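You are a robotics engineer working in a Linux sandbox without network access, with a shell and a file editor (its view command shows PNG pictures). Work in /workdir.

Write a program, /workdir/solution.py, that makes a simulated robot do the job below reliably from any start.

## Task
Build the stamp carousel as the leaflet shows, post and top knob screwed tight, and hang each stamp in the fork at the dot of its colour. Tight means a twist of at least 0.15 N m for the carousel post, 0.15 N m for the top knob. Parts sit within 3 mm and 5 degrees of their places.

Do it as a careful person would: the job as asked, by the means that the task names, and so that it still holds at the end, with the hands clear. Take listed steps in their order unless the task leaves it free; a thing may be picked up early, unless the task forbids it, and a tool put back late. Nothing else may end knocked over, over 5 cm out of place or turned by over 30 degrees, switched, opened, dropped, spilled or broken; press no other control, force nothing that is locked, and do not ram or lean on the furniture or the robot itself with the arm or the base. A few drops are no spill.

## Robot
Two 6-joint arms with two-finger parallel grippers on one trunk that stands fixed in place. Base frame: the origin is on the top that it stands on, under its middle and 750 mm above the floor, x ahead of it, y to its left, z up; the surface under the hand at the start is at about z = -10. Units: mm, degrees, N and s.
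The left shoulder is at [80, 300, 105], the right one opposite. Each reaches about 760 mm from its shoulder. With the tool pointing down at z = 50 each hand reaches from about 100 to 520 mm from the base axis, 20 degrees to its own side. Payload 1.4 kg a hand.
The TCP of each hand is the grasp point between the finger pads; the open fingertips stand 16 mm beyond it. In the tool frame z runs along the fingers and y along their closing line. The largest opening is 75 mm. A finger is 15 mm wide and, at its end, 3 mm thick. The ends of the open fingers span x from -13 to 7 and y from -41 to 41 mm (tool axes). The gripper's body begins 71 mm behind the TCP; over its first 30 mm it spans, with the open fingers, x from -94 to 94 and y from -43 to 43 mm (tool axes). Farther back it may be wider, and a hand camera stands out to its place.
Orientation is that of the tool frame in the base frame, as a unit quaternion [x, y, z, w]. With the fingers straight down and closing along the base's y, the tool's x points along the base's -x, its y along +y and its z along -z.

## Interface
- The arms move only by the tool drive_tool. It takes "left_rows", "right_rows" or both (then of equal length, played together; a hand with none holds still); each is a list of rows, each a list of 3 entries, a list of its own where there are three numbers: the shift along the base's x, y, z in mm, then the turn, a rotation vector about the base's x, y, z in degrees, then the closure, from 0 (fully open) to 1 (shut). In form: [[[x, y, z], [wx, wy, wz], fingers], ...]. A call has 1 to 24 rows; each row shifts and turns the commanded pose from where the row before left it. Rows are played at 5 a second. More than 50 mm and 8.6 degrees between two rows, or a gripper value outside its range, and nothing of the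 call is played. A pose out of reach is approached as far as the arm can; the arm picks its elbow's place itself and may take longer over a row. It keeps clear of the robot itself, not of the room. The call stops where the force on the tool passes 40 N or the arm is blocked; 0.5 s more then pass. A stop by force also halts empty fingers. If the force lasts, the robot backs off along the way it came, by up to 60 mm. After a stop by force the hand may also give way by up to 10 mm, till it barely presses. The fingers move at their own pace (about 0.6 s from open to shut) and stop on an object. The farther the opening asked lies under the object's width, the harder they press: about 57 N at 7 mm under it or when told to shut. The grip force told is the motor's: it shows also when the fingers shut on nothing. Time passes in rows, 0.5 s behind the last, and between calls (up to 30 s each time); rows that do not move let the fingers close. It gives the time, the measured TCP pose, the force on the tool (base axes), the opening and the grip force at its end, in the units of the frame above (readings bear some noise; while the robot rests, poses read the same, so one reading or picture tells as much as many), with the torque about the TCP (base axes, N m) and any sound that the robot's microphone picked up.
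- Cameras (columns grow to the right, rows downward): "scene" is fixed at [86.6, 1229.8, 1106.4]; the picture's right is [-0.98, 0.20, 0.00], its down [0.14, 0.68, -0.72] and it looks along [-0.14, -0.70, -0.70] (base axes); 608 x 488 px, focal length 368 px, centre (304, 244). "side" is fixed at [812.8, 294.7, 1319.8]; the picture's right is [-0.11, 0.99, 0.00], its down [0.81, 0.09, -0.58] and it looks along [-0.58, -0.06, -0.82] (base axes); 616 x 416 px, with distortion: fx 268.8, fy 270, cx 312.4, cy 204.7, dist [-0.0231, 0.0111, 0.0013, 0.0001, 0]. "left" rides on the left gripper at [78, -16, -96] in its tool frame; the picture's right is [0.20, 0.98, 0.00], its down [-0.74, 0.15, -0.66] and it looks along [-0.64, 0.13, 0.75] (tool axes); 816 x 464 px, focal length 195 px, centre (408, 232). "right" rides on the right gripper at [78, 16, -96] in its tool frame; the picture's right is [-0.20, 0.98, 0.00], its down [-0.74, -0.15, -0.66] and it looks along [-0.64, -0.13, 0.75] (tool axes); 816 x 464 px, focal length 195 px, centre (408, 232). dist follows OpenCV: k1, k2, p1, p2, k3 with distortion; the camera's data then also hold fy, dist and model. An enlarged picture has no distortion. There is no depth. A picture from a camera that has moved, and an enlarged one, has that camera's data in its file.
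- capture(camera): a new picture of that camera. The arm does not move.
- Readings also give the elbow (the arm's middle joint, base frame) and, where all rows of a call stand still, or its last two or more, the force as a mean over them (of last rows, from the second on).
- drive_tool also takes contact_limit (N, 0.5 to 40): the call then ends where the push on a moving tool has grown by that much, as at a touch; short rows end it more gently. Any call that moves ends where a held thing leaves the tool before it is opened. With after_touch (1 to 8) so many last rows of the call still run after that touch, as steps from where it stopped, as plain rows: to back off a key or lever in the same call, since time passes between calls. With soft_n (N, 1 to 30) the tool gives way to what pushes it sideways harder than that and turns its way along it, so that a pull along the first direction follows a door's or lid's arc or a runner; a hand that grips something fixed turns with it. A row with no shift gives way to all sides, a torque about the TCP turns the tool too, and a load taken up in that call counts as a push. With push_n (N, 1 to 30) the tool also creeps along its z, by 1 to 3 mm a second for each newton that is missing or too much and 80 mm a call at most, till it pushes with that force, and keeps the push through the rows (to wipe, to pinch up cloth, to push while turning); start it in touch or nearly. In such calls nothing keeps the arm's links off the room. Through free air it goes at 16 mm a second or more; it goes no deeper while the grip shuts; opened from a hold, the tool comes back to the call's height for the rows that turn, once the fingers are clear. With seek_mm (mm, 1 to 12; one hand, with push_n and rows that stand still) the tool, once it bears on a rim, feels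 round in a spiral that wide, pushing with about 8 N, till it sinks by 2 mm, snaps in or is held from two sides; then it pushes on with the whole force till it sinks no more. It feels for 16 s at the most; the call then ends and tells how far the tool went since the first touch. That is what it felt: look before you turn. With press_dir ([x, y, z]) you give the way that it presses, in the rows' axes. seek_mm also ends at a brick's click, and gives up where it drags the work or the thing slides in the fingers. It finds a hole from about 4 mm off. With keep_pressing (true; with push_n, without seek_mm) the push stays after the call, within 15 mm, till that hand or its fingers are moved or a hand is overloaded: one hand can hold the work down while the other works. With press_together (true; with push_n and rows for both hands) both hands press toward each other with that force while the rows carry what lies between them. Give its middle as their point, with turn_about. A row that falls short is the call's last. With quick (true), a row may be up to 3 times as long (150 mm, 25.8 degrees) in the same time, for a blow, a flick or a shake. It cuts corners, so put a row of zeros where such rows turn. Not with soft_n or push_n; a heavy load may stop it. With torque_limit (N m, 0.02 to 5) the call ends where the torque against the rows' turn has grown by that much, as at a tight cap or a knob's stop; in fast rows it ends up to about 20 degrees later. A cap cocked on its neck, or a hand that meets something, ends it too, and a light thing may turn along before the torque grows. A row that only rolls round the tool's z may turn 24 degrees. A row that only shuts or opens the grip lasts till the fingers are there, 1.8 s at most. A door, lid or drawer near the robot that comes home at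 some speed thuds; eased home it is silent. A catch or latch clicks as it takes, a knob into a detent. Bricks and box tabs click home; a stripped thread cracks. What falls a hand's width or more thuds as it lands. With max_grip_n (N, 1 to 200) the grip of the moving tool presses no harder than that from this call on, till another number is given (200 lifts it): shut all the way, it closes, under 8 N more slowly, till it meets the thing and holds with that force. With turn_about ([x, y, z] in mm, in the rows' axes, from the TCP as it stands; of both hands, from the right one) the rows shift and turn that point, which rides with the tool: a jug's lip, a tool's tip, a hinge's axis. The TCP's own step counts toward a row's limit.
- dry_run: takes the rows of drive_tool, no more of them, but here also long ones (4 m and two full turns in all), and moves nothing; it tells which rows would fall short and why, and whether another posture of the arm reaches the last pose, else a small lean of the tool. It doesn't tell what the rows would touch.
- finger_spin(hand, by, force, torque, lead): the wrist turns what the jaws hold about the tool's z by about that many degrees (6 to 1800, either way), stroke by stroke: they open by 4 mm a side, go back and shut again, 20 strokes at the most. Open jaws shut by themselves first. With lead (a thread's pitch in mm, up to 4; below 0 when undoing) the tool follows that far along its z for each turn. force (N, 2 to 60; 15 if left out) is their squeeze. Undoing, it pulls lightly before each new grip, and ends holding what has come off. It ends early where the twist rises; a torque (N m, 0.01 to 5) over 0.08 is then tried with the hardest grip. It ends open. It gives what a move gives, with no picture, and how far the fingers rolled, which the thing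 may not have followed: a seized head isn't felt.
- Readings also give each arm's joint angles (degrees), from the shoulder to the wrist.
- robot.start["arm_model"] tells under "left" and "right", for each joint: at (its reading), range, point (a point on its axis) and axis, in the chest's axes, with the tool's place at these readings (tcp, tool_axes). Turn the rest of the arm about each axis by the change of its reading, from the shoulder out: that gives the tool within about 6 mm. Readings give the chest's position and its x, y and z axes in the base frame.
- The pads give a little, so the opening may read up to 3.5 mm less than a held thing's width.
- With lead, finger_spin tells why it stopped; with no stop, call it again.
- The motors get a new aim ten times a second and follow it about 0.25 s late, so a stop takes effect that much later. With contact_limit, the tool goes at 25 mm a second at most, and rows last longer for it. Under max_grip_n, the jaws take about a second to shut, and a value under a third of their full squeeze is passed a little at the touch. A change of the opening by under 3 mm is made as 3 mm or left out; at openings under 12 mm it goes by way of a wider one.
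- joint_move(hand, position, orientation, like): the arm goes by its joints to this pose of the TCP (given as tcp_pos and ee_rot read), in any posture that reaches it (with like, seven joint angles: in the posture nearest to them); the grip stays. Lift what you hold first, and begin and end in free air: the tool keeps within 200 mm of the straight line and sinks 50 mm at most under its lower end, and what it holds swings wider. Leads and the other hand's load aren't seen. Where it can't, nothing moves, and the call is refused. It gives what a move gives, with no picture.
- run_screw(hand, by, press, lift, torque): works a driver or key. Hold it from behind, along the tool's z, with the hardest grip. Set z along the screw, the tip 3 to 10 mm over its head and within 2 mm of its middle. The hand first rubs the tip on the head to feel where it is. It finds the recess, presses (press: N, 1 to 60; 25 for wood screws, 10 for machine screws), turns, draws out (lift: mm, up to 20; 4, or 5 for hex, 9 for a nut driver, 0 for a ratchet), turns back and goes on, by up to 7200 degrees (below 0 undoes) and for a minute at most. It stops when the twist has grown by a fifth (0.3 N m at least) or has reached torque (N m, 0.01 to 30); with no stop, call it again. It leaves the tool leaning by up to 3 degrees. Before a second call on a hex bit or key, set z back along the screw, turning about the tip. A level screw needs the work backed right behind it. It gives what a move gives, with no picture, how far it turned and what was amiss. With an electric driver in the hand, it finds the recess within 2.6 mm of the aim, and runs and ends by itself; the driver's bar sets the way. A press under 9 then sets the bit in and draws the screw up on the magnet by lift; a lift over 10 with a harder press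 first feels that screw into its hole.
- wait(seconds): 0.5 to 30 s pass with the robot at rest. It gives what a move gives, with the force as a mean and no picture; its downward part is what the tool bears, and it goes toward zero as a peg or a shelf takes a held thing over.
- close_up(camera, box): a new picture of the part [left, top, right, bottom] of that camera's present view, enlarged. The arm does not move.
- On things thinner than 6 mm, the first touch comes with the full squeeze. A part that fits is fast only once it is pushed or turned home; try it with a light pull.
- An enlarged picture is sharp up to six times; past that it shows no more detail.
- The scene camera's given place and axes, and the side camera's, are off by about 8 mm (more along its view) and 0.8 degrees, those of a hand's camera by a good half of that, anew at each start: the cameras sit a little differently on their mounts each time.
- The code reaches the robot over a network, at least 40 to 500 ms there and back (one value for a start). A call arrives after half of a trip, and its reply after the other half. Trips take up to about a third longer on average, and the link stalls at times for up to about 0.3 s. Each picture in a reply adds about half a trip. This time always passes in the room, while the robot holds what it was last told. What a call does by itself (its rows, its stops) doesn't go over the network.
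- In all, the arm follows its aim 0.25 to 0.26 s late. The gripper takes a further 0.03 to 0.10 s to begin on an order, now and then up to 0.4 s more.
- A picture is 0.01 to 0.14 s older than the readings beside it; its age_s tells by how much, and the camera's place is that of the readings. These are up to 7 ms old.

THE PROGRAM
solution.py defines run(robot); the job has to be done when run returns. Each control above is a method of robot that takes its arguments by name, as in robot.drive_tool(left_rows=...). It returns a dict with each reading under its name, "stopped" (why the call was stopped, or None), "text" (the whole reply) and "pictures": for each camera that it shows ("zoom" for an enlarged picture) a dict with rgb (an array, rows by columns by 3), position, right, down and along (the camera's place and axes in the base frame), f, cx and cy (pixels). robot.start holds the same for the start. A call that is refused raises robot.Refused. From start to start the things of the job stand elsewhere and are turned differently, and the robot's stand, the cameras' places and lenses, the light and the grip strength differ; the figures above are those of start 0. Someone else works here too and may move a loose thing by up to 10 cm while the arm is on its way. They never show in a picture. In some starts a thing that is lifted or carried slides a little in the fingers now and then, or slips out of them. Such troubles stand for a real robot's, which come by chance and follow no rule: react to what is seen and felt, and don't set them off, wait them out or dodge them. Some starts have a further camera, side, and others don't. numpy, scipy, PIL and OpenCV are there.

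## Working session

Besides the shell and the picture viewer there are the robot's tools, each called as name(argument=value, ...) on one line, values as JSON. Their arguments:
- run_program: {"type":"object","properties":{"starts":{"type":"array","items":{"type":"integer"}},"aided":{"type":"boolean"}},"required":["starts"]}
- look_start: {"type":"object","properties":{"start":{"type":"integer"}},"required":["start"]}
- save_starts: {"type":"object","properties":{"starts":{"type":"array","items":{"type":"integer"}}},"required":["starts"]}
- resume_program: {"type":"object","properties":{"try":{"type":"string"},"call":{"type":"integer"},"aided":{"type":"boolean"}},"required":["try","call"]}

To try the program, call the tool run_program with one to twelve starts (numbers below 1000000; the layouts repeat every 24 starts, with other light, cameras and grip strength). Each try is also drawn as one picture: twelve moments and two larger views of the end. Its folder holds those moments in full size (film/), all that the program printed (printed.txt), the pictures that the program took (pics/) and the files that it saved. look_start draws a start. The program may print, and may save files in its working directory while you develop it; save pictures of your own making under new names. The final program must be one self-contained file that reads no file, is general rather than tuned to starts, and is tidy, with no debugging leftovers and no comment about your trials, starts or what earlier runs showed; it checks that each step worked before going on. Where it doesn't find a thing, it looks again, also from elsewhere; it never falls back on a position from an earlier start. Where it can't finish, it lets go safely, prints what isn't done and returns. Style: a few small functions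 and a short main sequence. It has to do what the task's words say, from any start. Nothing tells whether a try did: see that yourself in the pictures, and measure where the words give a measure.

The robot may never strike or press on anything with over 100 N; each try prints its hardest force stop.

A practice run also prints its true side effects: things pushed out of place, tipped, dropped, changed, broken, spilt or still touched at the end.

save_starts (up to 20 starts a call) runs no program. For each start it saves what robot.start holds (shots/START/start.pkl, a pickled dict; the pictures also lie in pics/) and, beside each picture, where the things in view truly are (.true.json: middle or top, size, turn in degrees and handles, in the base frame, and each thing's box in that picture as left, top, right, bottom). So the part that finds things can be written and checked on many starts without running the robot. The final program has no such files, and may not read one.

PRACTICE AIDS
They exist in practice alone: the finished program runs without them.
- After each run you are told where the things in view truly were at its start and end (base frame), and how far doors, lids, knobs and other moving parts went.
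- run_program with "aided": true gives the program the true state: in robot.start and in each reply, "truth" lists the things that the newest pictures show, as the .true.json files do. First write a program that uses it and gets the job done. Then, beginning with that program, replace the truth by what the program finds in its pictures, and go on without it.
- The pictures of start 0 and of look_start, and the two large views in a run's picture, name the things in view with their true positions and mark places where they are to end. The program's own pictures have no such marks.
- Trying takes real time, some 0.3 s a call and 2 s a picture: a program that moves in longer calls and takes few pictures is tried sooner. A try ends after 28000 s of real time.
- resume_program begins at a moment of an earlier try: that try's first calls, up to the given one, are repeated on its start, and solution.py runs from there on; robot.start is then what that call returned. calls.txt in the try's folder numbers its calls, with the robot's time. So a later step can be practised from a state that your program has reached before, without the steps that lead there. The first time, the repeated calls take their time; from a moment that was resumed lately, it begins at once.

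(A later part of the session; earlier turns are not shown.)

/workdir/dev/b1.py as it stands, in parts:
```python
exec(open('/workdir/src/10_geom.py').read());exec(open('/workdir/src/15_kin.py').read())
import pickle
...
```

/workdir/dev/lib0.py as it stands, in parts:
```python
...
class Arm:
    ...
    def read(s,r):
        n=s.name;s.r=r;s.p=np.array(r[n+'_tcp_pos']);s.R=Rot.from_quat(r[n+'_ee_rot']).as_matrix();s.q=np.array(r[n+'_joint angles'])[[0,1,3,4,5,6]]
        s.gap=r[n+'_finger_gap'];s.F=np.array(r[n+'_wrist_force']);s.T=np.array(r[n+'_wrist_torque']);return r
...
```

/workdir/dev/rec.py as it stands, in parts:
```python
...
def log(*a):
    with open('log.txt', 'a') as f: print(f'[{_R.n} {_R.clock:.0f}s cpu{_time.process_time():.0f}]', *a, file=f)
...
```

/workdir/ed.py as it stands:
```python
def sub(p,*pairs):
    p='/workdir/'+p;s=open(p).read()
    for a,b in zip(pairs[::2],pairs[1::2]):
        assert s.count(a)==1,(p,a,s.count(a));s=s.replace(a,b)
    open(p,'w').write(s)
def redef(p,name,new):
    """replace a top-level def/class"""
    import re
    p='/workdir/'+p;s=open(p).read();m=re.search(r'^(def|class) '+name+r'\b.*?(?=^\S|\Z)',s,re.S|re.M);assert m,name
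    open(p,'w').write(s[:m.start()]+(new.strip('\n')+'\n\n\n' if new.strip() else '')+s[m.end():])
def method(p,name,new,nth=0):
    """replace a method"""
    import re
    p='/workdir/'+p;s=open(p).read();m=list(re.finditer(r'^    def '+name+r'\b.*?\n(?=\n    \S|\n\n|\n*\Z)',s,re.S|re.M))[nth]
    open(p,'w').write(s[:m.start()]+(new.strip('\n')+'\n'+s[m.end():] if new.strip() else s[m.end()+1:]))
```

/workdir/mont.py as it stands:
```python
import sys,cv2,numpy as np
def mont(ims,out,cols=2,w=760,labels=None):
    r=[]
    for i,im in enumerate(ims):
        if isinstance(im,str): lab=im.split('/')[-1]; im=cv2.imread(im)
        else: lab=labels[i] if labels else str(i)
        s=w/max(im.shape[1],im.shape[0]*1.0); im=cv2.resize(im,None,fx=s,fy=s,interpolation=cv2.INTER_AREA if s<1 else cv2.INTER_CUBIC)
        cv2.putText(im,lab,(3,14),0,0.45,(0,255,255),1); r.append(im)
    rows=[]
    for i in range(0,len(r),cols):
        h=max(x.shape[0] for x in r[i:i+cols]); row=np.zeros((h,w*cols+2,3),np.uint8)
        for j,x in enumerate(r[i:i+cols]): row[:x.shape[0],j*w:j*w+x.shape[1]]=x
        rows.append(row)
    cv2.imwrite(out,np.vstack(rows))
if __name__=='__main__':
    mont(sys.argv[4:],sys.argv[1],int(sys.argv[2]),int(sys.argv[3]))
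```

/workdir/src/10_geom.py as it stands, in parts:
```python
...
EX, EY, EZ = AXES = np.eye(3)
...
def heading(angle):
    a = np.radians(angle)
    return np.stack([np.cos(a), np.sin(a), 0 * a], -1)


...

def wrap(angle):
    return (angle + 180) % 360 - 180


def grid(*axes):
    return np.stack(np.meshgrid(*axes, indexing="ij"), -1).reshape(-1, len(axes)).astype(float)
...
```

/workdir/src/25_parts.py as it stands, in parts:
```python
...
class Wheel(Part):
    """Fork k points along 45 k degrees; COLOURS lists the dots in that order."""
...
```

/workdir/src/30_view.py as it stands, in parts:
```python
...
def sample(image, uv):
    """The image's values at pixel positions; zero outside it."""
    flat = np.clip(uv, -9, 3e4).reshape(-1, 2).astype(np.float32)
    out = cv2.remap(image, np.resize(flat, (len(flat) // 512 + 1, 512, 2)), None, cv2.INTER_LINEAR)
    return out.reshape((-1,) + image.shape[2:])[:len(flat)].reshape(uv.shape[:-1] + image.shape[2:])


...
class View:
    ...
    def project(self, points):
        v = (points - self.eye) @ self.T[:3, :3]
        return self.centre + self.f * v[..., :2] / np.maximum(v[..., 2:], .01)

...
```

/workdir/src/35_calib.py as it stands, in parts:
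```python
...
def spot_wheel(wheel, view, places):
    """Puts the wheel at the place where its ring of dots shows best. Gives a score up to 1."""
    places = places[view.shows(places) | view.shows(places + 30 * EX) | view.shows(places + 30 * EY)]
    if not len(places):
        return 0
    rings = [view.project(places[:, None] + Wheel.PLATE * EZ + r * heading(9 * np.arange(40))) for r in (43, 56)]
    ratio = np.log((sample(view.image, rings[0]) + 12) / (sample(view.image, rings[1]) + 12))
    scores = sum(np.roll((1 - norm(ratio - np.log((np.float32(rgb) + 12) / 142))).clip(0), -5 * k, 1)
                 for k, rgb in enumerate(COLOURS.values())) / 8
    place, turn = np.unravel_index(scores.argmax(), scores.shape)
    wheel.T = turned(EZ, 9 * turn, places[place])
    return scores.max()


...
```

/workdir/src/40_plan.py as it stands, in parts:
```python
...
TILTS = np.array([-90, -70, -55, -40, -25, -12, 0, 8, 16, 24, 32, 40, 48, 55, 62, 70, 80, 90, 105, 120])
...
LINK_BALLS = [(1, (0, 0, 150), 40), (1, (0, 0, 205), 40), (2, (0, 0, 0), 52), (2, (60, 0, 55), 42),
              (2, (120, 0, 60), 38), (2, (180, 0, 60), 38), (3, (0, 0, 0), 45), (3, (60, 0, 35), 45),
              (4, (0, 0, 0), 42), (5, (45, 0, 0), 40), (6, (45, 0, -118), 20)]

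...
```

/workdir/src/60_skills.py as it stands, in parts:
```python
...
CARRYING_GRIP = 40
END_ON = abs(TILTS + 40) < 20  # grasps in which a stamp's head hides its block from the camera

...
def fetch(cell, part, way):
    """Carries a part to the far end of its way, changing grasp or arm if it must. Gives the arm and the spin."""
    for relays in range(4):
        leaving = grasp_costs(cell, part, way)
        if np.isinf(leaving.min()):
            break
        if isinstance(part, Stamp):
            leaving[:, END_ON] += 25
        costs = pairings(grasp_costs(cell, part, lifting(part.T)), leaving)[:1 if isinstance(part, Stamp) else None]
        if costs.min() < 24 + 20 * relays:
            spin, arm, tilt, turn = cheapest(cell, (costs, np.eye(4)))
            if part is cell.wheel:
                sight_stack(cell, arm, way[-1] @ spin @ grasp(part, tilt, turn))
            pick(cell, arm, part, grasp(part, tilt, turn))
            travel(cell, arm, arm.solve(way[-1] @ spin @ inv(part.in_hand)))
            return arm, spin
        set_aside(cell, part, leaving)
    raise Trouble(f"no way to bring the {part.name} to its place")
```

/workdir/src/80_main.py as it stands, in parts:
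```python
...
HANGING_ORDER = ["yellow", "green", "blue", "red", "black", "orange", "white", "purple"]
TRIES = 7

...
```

```bash
cd /workdir && cat dev/t4.py; echo ------; cat dev/sim.py; echo ------; cat dev/simall.sh; echo -----; cat mk.sh; echo ----; cat dev/full.py; echo ----; cat dev/aid.py; echo ----; cat dev/rec.py; nproc
```

```text
from off import *
def spot2(wheel, view, places):
    places = places[view.shows(places) | view.shows(places + 30 * EX) | view.shows(places + 30 * EY)]
    if not len(places): return 0
    rings = [view.project(places[:, None] + Wheel.PLATE * EZ + 43 * heading(9 * np.arange(40)+a)) for a in (0, 22.5)]
    ratio = np.log((sample(view.image, rings[0]) + 12) / (sample(view.image, rings[1]) + 12))
    scores = sum(np.roll((1 - norm(ratio - np.log((np.float32(rgb) + 12) / 142))).clip(0), -5 * k, 1) for k, rgb in enumerate(COLOURS.values())) / 8
    place, turn = np.unravel_index(scores.argmax(), scores.shape)
    wheel.T = turned(EZ, 9 * turn, places[place]);return scores.max()
for run,a,b in [('034_start37',732,748),('034_start37',857,878),('034_start29',895,900),('031_start20',654,662),('031_start21',621,628),('034_start37',1,30),('034_start43',1,30),('034_start28',1,50)]:
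    if run=='034_start28':cell=Cell(Stills(records(run)));cell.wheel.T=turned(EZ,88,(812,-108,8))
    else:
        S=[s for s in states(run) if s[1][0]!='find_parts'];s=([s for s in S if s[0]<=a] or S[:1])[-1];cell=revive(s[2],None)
    D=loadall(f'/workdir/runs/{run}/drives.pkl');W=cell.wheel.T;o=[]
    for n,name,kw,r in records(run):
        if a<=n<=b and name=='capture':
            arm=cell.arms[kw['camera']=='right'];d=[d for d in D if d['n']<n and d['arm']==arm.name][-1];tool=arm.tool_at(d['m'],0);v=view_of(run,n,tool@arm.camera,tool,d['gap'])
            P=W[:3,3]*(1,1,0)+grid(*2*[np.arange(-140,141,4)],(4,79)) if a>1 else grid(np.arange(120, 860, 5), np.arange(-330, 560, 5), [8]);x=''
            for f in(spot_wheel,spot2):
                sc=f(cell.wheel,v,P);x+=f"{sc:.2f}({norm((cell.wheel.T-W)[:3,3]):.0f})"
            o.append(x)
    print(run,*o)
------
"""planner-only simulation on true layouts"""
from off import *
import off,traceback
from truth import truth,starts
NAMES={'foot':'carousel foot','post':'carousel post','collar':'brass collar','wheel':'stamp wheel','spacer':'nylon spacer','knob':'top knob'}
class Rob: pass
def drive(s,aims,pace=1.,rest=4,**o):
    s.motors=s.aim=np.array(aims[-1]);s.gap=s.opening if s.opening else getattr(s,'w',0);s.gn=o.get('max_grip_n',getattr(s,'gn',200));s.twist=.1 if s.gn<100 else .5
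    if s.load:s.load.T=s.tool@s.load.in_hand
Arm.drive=drive;Arm.lead=lambda s,q,sense,press=0:0*q+1e-6*sense
Arm.settle=lambda s,g,t=0:s.follow(s.solve(g)[None])
for f in('refit','refit_stack','measure_load','check_seat'):setattr(off,f,lambda *a,**k:1)
off.lower=lambda arm,T,s=0:arm.follow(arm.solve(T@inv(arm.load.in_hand))[None]) or True
out=[];_r=off.reach_for;_s=off.set_aside;_t=off.travel
def rf(cell,arm,part,hold):
    arm.w=part.width;r=_r(cell,arm,part,hold);out.append(f"{arm.name[0].upper()}{180-np.degrees(np.arctan2(-hold[2,0],hold[2,2]))%360:.0f}");return r
off.reach_for=rf
def sa(cell,part,*a):out.append('('+part.name[:3]);_s(cell,part,*a);out.append(')')
off.set_aside=sa
_d=off.drag_out
def dg(cell,part):
    T=part.T;out.append('DRAG');W=[];ch=off.cheapest
    def spy(*a):r=ch(*a);W.append(r[0]);return r
    off.cheapest=spy
    for a in cell.arms:a.w=30
    try:_d(cell,part)
    finally:part.T=T;off.cheapest=ch
    if not W or abs(part.lost_at-W[-1][-1,:3,3]).max()>1:return
    d=W[-1][-1,:3,3]-W[-1][0,:3,3];part.T=pose(d*(1,1,0))@T;out.append(str(d[:2].round().astype(int)));raise Dragged
class Dragged(Exception):pass
off.drag_out=dg
def do(cell,p):
    for _ in range(4):
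        try:return install(cell,p)
        except Dragged:pass
    raise Trouble('drags')
def make(s):
    T=truth(s);rob=Rob();rob.start=pickle.load(open(f'/workdir/shots/{s}/start.pkl','rb'));cell=Cell(rob);rng=np.random.default_rng(s)
    z0=T['carousel foot']['foot_top_z'][0]
    for n,p in cell.parts.items():
        t=T.get(NAMES.get(n)) or next((t for m,t in T.items() if m.endswith('stamp') and n.endswith('stamp') and m.split()[0]==n.split()[0]),None)
        if not t:continue
        if s%24==11 and n=='post':rng=np.random.default_rng(59);rng.choice([-1,1])
        ax=(EY if t['tilt']>90 and 'stamp' in n else EX)*rng.choice([-1,1])
        p.T=turned(EZ,t['yaw']-90*(n=='wheel'),np.array(t['centre'])-z0*EZ)@turned(ax,t['tilt'])@pose(-p.height/2*EZ)
    K=cell.parts['wheel'].T@turned(EZ,90);K[2,3]=8;y=bearing(K[:3,0]);y=min((-90,-139,180,-180),key=lambda a:abs(a-y))
    cell.boards=[Board(230,270,K@pose((18.5,-26,0))),Board(150,250,K@pose((473.5,-38,0)))]
    D=turned(EZ,y,apply(K,(268,-40,-8)));cell.desk=Board(1200,800,D);cell.walls=[Box((0,-2000,0),(500,2000,2000),D@turned(EZ,a)@pose(d*EX)) for a,d in((90,400),(180,600))]
    L=T.get('carousel leaflet');cell.fixtures.append(Leaflet((turned(EZ,L['yaw'],(*L['centre'][:2],0))@pose(-96.5*EY) if L else D@pose((0,190,0)))@turned(EX,63.3)))
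    cell.parts['foot'].mounted=True
    for a in cell.arms:
        a.calibration[3,2]=-z0
        if a.name=='left' or cell.parts['foot'].T[1,3]<60:a.ready=True;a.berth=PARKED;a.motors=PARKED.copy()
    return cell
if __name__=='__main__':
  for s in [int(x) for x in sys.argv[1:]] or starts():
    cell=make(s);out.clear();t0=time.time()
    for n in [*SEATS,*(c+' stamp' for c in HANGING_ORDER)]:
        p=cell.parts[n];out.append(' '+n[:3]+':')
        if p.T is None:continue
        try:do(cell,p)
        except Trouble as e:
            out.append(f'!!{e} {[x.name for x in traceback.extract_tb(e.__traceback__)][2:]}')
            if n in SEATS:break
            for a in cell.arms:a.load=None;a.motors=a.berth.copy()
            p.T=None
    print(s,''.join(out),f'{time.time()-t0:.0f}s',flush=True)
------
a=("$@"); h=$((${#a[@]}/2)); export OMP_NUM_THREADS=1 OPENBLAS_NUM_THREADS=1
(python3 sim.py ${a[@]:0:$h} > /tmp/a.txt 2>&1 &  python3 sim.py ${a[@]:$h} >/tmp/b.txt 2>&1; wait); cat /tmp/a.txt /tmp/b.txt | sed -E 's/ [a-z@]+:([LR](0|8|16|24|32|-12))?( |$)/ /g; s/ [a-z@]+:([LR](0|8|16|24|32|-12))?( |$)/ /g; s/ [a-z@]+:([LR](0|8|16|24|32|-12))?( |$)/ /g;s/ [a-z@]+:([LR](0|8|16|24|32|-12))?( |$)/ /g;s/ [a-z@]+:([LR](0|8|16|24|32|-12))?( |$)/ /g'
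-----
#!/bin/bash
cd /workdir; cat "$@" > solution.py; python3 -m py_compile solution.py
----
run = harness(run)
----

NAMES = {'foot': 'carousel foot', 'post': 'carousel post', 'collar': 'brass collar', 'wheel': 'stamp wheel', 'spacer': 'nylon spacer', 'knob': 'top knob'}
def true_of(name):
    return _R.truth.get(NAMES.get(name)) or next((t for n, t in _R.truth.items() if n.endswith('stamp') and name.endswith('stamp') and n.split()[0] == name.split()[0]), None)
def tr(*names):
    return ' '.join(f"{n}:{t['centre']} y{t['yaw']} t{t['tilt']}" for n in names if (t := true_of(n)))
def true_pose(n):
    t = true_of(n); return _S['G'] @ turned(EZ, t['yaw'] - 90 * (n == 'wheel'), (*t['centre'][:2], t['foot_top_z'][0]))
_S = dict(G=None, k=0, quiet=0, tried=[], votes=[])
def gauge(cell):
    f, w = true_of('foot'), true_of('wheel')
    if f and w and _S['G'] is None:
        a = wrap(bearing(cell.wheel.T[:3, 3] - cell.foot.T[:3, 3]) - bearing(np.subtract(w['centre'], f['centre'])))
        _S['G'] = turned(EZ, a, cell.foot.T[:3, 3]) @ pose(-np.array([*f['centre'][:2], f['foot_top_z'][0]]))
def around(name):
    def deco(g):
        f = globals()[name]; globals()[name] = lambda *a, **k: g(f, *a, **k)
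    return deco
def _by(n=2): return [x.name for x in _tb.extract_stack() if x.name[0] not in '_<'][-n:]
def _err(b, T=None):
    b = getattr(b, 'first', b); T = b.T if T is None else T
    t = _S['G'] is not None and hasattr(b, 'name') and true_of(b.name)
    return f"err {(apply(T, b.height / 2 * EZ) - apply(_S['G'], t['centre'])).round()} y{wrap(bearing(T[:3, 0]) - bearing(true_pose(b.name)[:3, 0])) * (type(b) != Part):.0f} t{t['tilt']}" if t else ''
def _note(what, share, before, body, views, others=()):
    before = body.T if before is None else before
    _S['k'] += 1; k = _S['k']; ps = list(getattr(body, 'places', [body])); n = getattr(ps[0], 'name', 'box'); _os.makedirs('fits', exist_ok=True)
    log(f'#{k}', what, n, f'{share:.2f}', 'at', body.T[:3, 3].round(1), f'lean {lean(body.T):.1f}', 'moved', twist_between(before, body.T).round(1), _err(body))
    for i, v in enumerate(views[-2:]): cv2.imwrite(f'fits/{k:03d}{"ab"[i]}_{n.split()[0]}_{share:.2f}.jpg', draw(v, [body], others))
    with open('fits.pkl', 'ab') as f: _pk.dump((k, [(getattr(b, 'name', 'box'), b.T) for b in ps], [(v.n, v.T, v.tool, v.gap) for v in views], share, [(b.name, b.T) for b in others if hasattr(b, 'name')], what, before, [v.arm.balance for v in views]), f)
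@around('fit')
def _f(f, body, views, spread, others=(), *a, **k):
    before = body.T; r = f(body, views, spread, others, *a, **k)
    if not _S['quiet']: _note(_by(1)[0], r[0], before, body, views, others)
    return r
@around('track')
def _f(f, body, view, stages, spread, others=(), *a, **k):
    before = body.T; _S['quiet'] += 1
    try: r = f(body, view, stages, spread, others, *a, **k)
    finally: _S['quiet'] -= 1
    if not _S['quiet']: _note(_by(1)[0], r, before, body, [view], others)
    return r
@around('try_pose')
def _f(f, part, views, guess, others):
    _S['quiet'] += 1
    try: r = f(part, views, guess, others)
    finally: _S['quiet'] -= 1
    _S['tried'].append((_R.n, r, views)); return r
@around('label_vote')
def _f(f, *a):
    r = f(*a); _S['votes'].append(round(float(r), 2)); return r
@around('examine')
def _f(f, cell, part, place):
    _S['tried'], _S['votes'] = [], []; r = f(cell, part, place); T = r[1] if r[0] > .95 else None; t = _S['G'] is not None and true_of(part.name)
    log('examine', part.name, place.round(), 'off', t and norm((place - apply(_S['G'], t['centre']))[:2]).round(), 'FOUND ' + _err(part, T) + f' lean {lean(T):.0f}' if T is not None else 'no', 'votes', _S['votes'])
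    for n in sorted({x[0] for x in _S['tried']}):
        L = sorted([x for x in _S['tried'] if x[0] == n], key=lambda x: -x[1][0]); ghost = copy.copy(part)
        log('  tried', ' '.join(f'{x[1][0]:.2f}/{lean(x[1][1]):.0f}' for x in L[:7]))
        for v, ghost.T in zip(L[0][2], L[0][1][2]): _note('examine', L[0][1][0], ghost.T, ghost, [v])
    return r
@around('look_round')
def _f(f, cell, arm):
    r = f(cell, arm); gauge(cell); _S['cell'] = cell; log('calib', arm.name, arm.calibration.round(2).tolist()); return r
def _state(cell, what):
    robots = [a.robot for a in cell.arms]
    for a in cell.arms: a.robot = None
    def plain(o):
        if isinstance(o, (Body, Arm, Cell)): return ('obj', type(o).__name__, id(o), {k: plain(v) for k, v in vars(o).items()})
        if isinstance(o, list): return [plain(x) for x in o]
        if isinstance(o, dict): return {k: plain(v) for k, v in o.items()}
        return o
    with open('states.pkl', 'ab') as f: _pk.dump((_R.n, what, plain(cell), _S['G']), f)
    for a, r in zip(cell.arms, robots): a.robot = r
def revive(s, robot, made=None):
    made = {} if made is None else made
    if isinstance(s, tuple) and len(s) == 4 and isinstance(s[0], str) and s[0] == 'obj':
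        if s[2] not in made:
            o = made[s[2]] = object.__new__(globals()[s[1]]); vars(o).update(revive(s[3], robot, made))
            if s[1] == 'Arm': o.robot = robot
        return made[s[2]]
    if isinstance(s, list): return [revive(x, robot, made) for x in s]
    if isinstance(s, dict): return {k: revive(v, robot, made) for k, v in s.items()}
    return s
@around('find_parts')
def _f(f, cell, views):
    _state(cell, ('find_parts', [(v.n, v.T, v.tool, v.gap, v.arm.balance) for v in views])); log('find_parts', len(views), [n for n, p in cell.parts.items() if p.T is None]); return f(cell, views)
@around('cheapest')
def _f(f, cell, *o):
    r = f(cell, *o); log('grasp', _by(1)[0], r[1].name, r[2], r[3], f'cost {min(c.min() for c, _ in o):.0f}'); return r
@around('check_seat')
def _f(f, cell, arm, part):
    r = f(cell, arm, part); log('seat', part.name, part.mounted, r, f"score {_S['last']:.2f}"); return r
@around('search')
def _f(f, *a, **k):
    r = _S['last'] = f(*a, **k); return r
for _n in ('install', 'recover'):
    @around(_n)
    def _f(f, cell, part, _n=_n):
        _state(cell, (_n, part.name)); log('BEGIN', _n, part.name); r = f(cell, part); log('DONE', _n, tr(part.name)); return r
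_vi = View.__init__
def _vinit(s, *a, **k): _vi(s, *a, **k); s.n = _R.n
View.__init__ = _vinit
_ro = Arm.rock
def _rock(s, goal): _ro(s, goal); log('rock', _by(1)[0], s.tool[:3, 3].round(1), twist_between(goal, s.tool).round(1), np.round(_R.last[s.name + '_wrist_force']), s.gap)
Arm.rock = _rock
def _trouble(s, *a): Exception.__init__(s, *a); log('TROUBLE', *a, _by(7))
Trouble.__init__ = _trouble
_dr = Arm.drive
def _drive(s, aims, *a, **k):
    m0, a0 = s.motors, s.aim; r = _dr(s, aims, *a, **k)
    with open('drives.pkl', 'ab') as f: _pk.dump(dict(n=_R.n, arm=s.name, m0=m0, a0=a0, m=s.motors, a=s.aim, k=len(aims), load=s.load and s.load.name, by=_by(4), tool=s.tool, gap=s.gap, F=_R.last[s.name + '_wrist_force'], T=_R.last[s.name + '_wrist_torque']), f)
    return r
Arm.drive = _drive
----


# ================================================================ practice harness
import pickle as _pk, time as _time, traceback as _tb, os as _os
np.set_printoptions(precision=2, suppress=True, linewidth=250)
cv2.setNumThreads(1)
def log(*a):
    with open('log.txt', 'a') as f: print(f'[{_R.n} {_R.clock:.0f}s cpu{_time.process_time():.0f}]', *a, file=f)
class Rec:
    def __init__(s, robot):
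        s.robot, s.start, s.Refused, s.n, s.clock, s.truth = robot, robot.start, robot.Refused, 0, robot.start['clock'], {}
        s.keep('start', {}, s.start)
    def keep(s, name, kw, r):
        s.clock = r.get('clock', s.clock); s.last = r
        for t in r.get('truth') or []:
            if 'centre' in t and t['centre'][2] > -50: s.truth[t['name']] = t
        slim = dict(r); slim['pictures'] = {k: {a: b for a, b in p.items() if a != 'rgb'} for k, p in (r.get('pictures') or {}).items()}
        with open('rec.pkl', 'ab') as f: _pk.dump((s.n, name, kw, slim), f)
        extra = [l for l in r['text'].split('\n') if l and not l.startswith(('left_', 'right_', 'chest', 'head pan', 'clock', 'left joints allow', 'right joints allow'))]
        if extra and name not in ('capture', 'close_up', 'start'): log('TEXT', name, ' | '.join(extra)[:400])
    def __getattr__(s, name):
        def call(**kw):
            s.n += 1
            r = getattr(s.robot, name)(**kw); s.keep(name, kw, r); return r
        return call
def harness(main):
    def run(robot):
        global _R
        _R = Rec(robot)
        try: main(_R)
        except Exception: log(_tb.format_exc()); print(_tb.format_exc()[-300:])
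        log('END')
    return run
def draw(v, bodies=(), others=()):
    im = (255 * (v.image[:, :, ::-1] / 255) ** .75).astype(np.uint8).copy()
    im[cv2.morphologyEx(v.free, cv2.MORPH_GRADIENT, np.ones((2, 2), np.uint8)) > 0] = (255, 0, 255)
    for b in bodies:
        for u in v.project(v.edges(b, [*bodies, *others])[0]): cv2.circle(im, tuple((u * 16).astype(int)), 14, (0, 255, 0), -1, cv2.LINE_AA, 4)
    return im
2
```

```bash
cd /workdir && (cd dev && timeout 280 bash simall.sh 0 1 3 5 6 7 11 13 19 21 37 43 > /tmp/before.txt 2>&1; cat /tmp/before.txt)
python3 - <<'E'
from ed import *
sub('src/35_calib.py',
"""    rings = [view.project(places[:, None] + Wheel.PLATE * EZ + r * heading(9 * np.arange(40))) for r in (43, 56)]
    ratio = np.log((sample(view.image, rings[0]) + 12) / (sample(view.image, rings[1]) + 12))
""",
"""    rings = [Wheel.PLATE * EZ + Wheel.DOT_RING * heading(9 * np.arange(40) + ahead) for ahead in (0, 22.5)]
    dots, between = (sample(view.image, view.project(places[:, None] + ring)) for ring in rings)
    ratio = np.log((dots + 12) / (between + 12))
""")
sub('src/60_skills.py',
"END_ON = abs(TILTS + 40) < 20  # grasps in which a stamp's head hides its block from the camera",
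"END_ON = abs(TILTS + 40) < 20  # grasps in which the camera looks along the part's axis and cannot judge its lean",
"""        if isinstance(part, Stamp):
            leaving[:, END_ON] += 25
""",
"""        if part.name not in ("post", "wheel"):
            leaving[:, END_ON] += 25
""")
sub('src/40_plan.py',
"""(3, (0, 0, 0), 45), (3, (60, 0, 35), 45),
              (4, (0, 0, 0), 42), (5, (45, 0, 0), 40), (6, (45, 0, -118), 20)]""",
"""(3, (0, 0, 0), 45), (3, (60, 0, 35), 45),
              (3, (74, 0, 68), 40), (4, (0, 0, 0), 42), (5, (45, 0, 0), 40), (6, (45, 0, -118), 20)]""")
sub('src/80_main.py',"TRIES = 7","TRIES = 10")
E
(cd dev && timeout 280 bash simall.sh 0 1 3 5 6 7 11 13 19 21 37 43 > /tmp/after.txt 2>&1; echo; cat /tmp/after.txt)
```

```text
0  pos:(posL105)L55L0 whe:(bluL0)L24 kno:L16L0 yel:(blaL8)L8 gre:(greL-90)(greL-55)L8 11s
1  pos:R-55R8 whe:(bluR8)R24 kno:R40R16 yel:(whiR8)R8 6s
3  pos:L32L16 kno:L16L24 gre:(bluL8)L16 pur:(purL24)L16 4s
5  pos:R24R0 whe:(bluR8)(blaR8)R24 kno:R24R16 yel:(whiR8)R8 6s
6  pos:L16R24 kno:L-25R40 7s
7  pos:L24L0 kno:L16L16 yel:(blaL8)L8 4s
11  pos:(posL-90)L-55L8 kno:L16L24 gre:(bluL8)L16 5s
13  pos:(posL80)L55L16 whe:(blaL8)L24 kno:L16L24 ora:(oraL0)L16 whi:(whiL-55)L24 8s
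19  pos:R16R0 kno:R40R0 yel:(blaR8)R0 ora:(oraR-70)(oraR-40)R8 8s
21  pos:L32L8 whe:(bluL8)L32 kno:L32L24 red:(redL105)L48 5s
37  pos:(posL80)L55L16 whe:(blaL8)L24 kno:L16L24 whi:(whiL-90)(whiL-40)L16 9s
43  pos:R16R0 kno:R40R0 yel:(blaR8)R0 ora:(oraR-70)(oraR-40)R8 8s

0  pos:(posL105)L55L0 whe:(bluL0)L24 kno:L16L0 yel:(blaL8)L8 gre:(greL-90)(greL-55)L8 11s
1  pos:R-55R8 whe:(bluR8)R24 kno:R40R16 yel:(whiR8)R8 6s
3  pos:L32L16 kno:L16L24 gre:(bluL8)L24 pur:(purL24)L16 5s
5  pos:R24R0 whe:(bluR8)(blaR8)R24 kno:R32R16 yel:(whiR8)R8 6s
6  pos:L16R24 kno:L24R40 ora:(oraR0)L16 8s
7  pos:L24L0 kno:L16L16 yel:(blaL8)L8 4s
11  pos:(posL-90)L-55L8 kno:L16L24 gre:(bluL8)L16 5s
13  pos:(posL80)L55L16 whe:(blaL8)L24 kno:L16L24 ora:(oraL0)L16 whi:(whiL-55)L24 8s
19  pos:R16R0 kno:R48R0 yel:(bluR8)R0 ora:(oraR-70)(oraR-40)R8 8s
21  pos:L32L8 whe:(bluL8)L32 kno:L32L24 red:(redL105)L48 5s
37  pos:(posL80)L55L16 whe:(blaL8)L24 kno:L16L24 whi:(whiL-90)(whiL-40)L16 9s
43  pos:R16R0 kno:R48R0 yel:(bluR8)R0 ora:(oraR-70)(oraR-40)R8 9s
```

```bash
cd /workdir && ./mk.sh src/*.py && cp -r src src_bak35 && wc solution.py && awk 'length>125' solution.py | head && python3 - <<'E'
import ast,re,collections
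s=open('/workdir/solution.py').read();t=ast.parse(s)
names=[n.name for n in ast.walk(t) if isinstance(n,(ast.FunctionDef,ast.ClassDef))]
names+=[x.id for n in t.body if isinstance(n,ast.Assign) for tt in n.targets for x in ast.walk(tt) if isinstance(x,ast.Name)]
names+=[a.asname or a.name for n in t.body if isinstance(n,(ast.Import,ast.ImportFrom)) for a in n.names]
print([n for n in names if len(re.findall(r'\b'+n+r'\b',s))<2])
E
cat dev/m2.py
```

```text
 1806 10548 81574 solution.py
['wrap', 'run']
from off import *
for d in sorted(sum([glob.glob('/workdir/runs/'+a+'*/drives.pkl') for a in sys.argv[1:]],[])):
    run=d.split('/')[-2];D=loadall(d);R=records(run);RR={x[0]:x[3] for x in R}
    S=[x for x in D if 'screw' in x['by'] or 'tighten' in x['by']];G=[]
    for x in S:
        f=RR[x['n']][x['arm']+'_finger_force']
        if x['by'][-2:]==['through','follow'] and f>3:
            if G and x['n']<G[-1][-1][0]+12:G[-1].append((x['n'],x['T'][2],f,x['gap']))
            else:G.append([(x['n'],x['T'][2],f,x['gap'])])
    def yaw(name,n,dirn):
        for m in range(n,n+dirn*60,dirn):
            for t in (RR.get(m) or {}).get('truth') or []:
                if t['name']==name and RR[m]['pictures']:return t['yaw']
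        return np.nan
    s=run
    for g in G:
        g=np.array(g);a,b=int(g[0,0]),int(g[-1,0]);y=lambda nm:np.array([yaw(nm,a,-1),yaw(nm,b,1)])
        f,p,k=y('carousel foot'),y('carousel post'),y('top knob');tw=g[:,1].max()-np.median(g[g[:,2]<25,1])
        s+=f" | post tw {tw:.2f} rel {wrap(p-f)} d {wrap(np.diff(p-f))[0]} foot {wrap(np.diff(f))[0]}" if g[0,3]<20 else f" | knob tw {tw:.2f} d {wrap(np.diff(k-p))[0]} post {wrap(np.diff(p-f))[0]} foot {wrap(np.diff(f))[0]}"
    print(s)
```

```bash
cd /workdir && python3 - <<'E'
from ed import *
sub('src/10_geom.py','''def wrap(angle):
    return (angle + 180) % 360 - 180


''','')
sub('dev/rec.py','def log(*a):','def wrap(angle): return (angle + 180) % 360 - 180\ndef log(*a):')
E
head -20 dev/off.py; ./mk.sh src/*.py; python3 - <<'E'
import ast,builtins
s=open('/workdir/solution.py').read();t=ast.parse(s)
defined=set(dir(builtins))
for n in ast.walk(t):
    if isinstance(n,(ast.FunctionDef,ast.ClassDef)):defined.add(n.name)
    if isinstance(n,ast.Name) and isinstance(n.ctx,ast.Store):defined.add(n.id)
    if isinstance(n,ast.arg):defined.add(n.arg)
    if isinstance(n,ast.alias):defined.add(n.asname or n.name)
    if isinstance(n,ast.ExceptHandler):defined.add(n.name)
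print({n.id for n in ast.walk(t) if isinstance(n,ast.Name)}-defined)
E
```

```text
import sys,glob,pickle,os,json,time
sys.path.insert(0,'/workdir');sys.path.insert(0,'/workdir/dev')
for f in sorted(glob.glob('/workdir/src/*.py')): exec(compile(open(f).read(),f,'exec'))
from mont import mont
np.set_printoptions(precision=2,suppress=True,linewidth=220)
def oldlog(n): return pickle.load(open(sorted(glob.glob(f'/workdir/runs/{n}*'))[-1]+'/log.pkl','rb'))
class Fake:
    def __init__(s,l):
        n=l['cam'];s.l=l;s.start={n+'_tcp_pos':l['p'],n+'_ee_rot':Rotation.from_matrix(l['R']).as_quat(),n+'_finger_gap':l['gap']}
    def capture(s,camera): return {'pictures':{camera:s.l}}
def oldview(l): return View(Arm(Fake(l),l['cam']))
def draw(v,bodies=(),others=(),mask=True,im=None,col=(0,255,0)):
    im=(255*(v.image[:,:,::-1]/255)**.75).astype(np.uint8).copy() if im is None else im
    if mask: im[cv2.morphologyEx(v.free,cv2.MORPH_GRADIENT,np.ones((2,2),np.uint8))>0]=(255,0,255)
    for b in bodies:
        for u in v.project(v.edges(b,[*bodies,*others])[0]): cv2.circle(im,tuple((u*16).astype(int)),14,col,-1,cv2.LINE_AA,4)
    return im
def records(run):
    d=sorted(glob.glob(f'/workdir/runs/{run}'))[-1];R=[]
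    with open(d+'/rec.pkl','rb') as f:
set()
```

```bash
cd /workdir && sed -i 's/^from mont import mont$/from mont import mont\ndef wrap(angle): return (angle + 180) % 360 - 180/' dev/off.py
```

```text
(no output)
```

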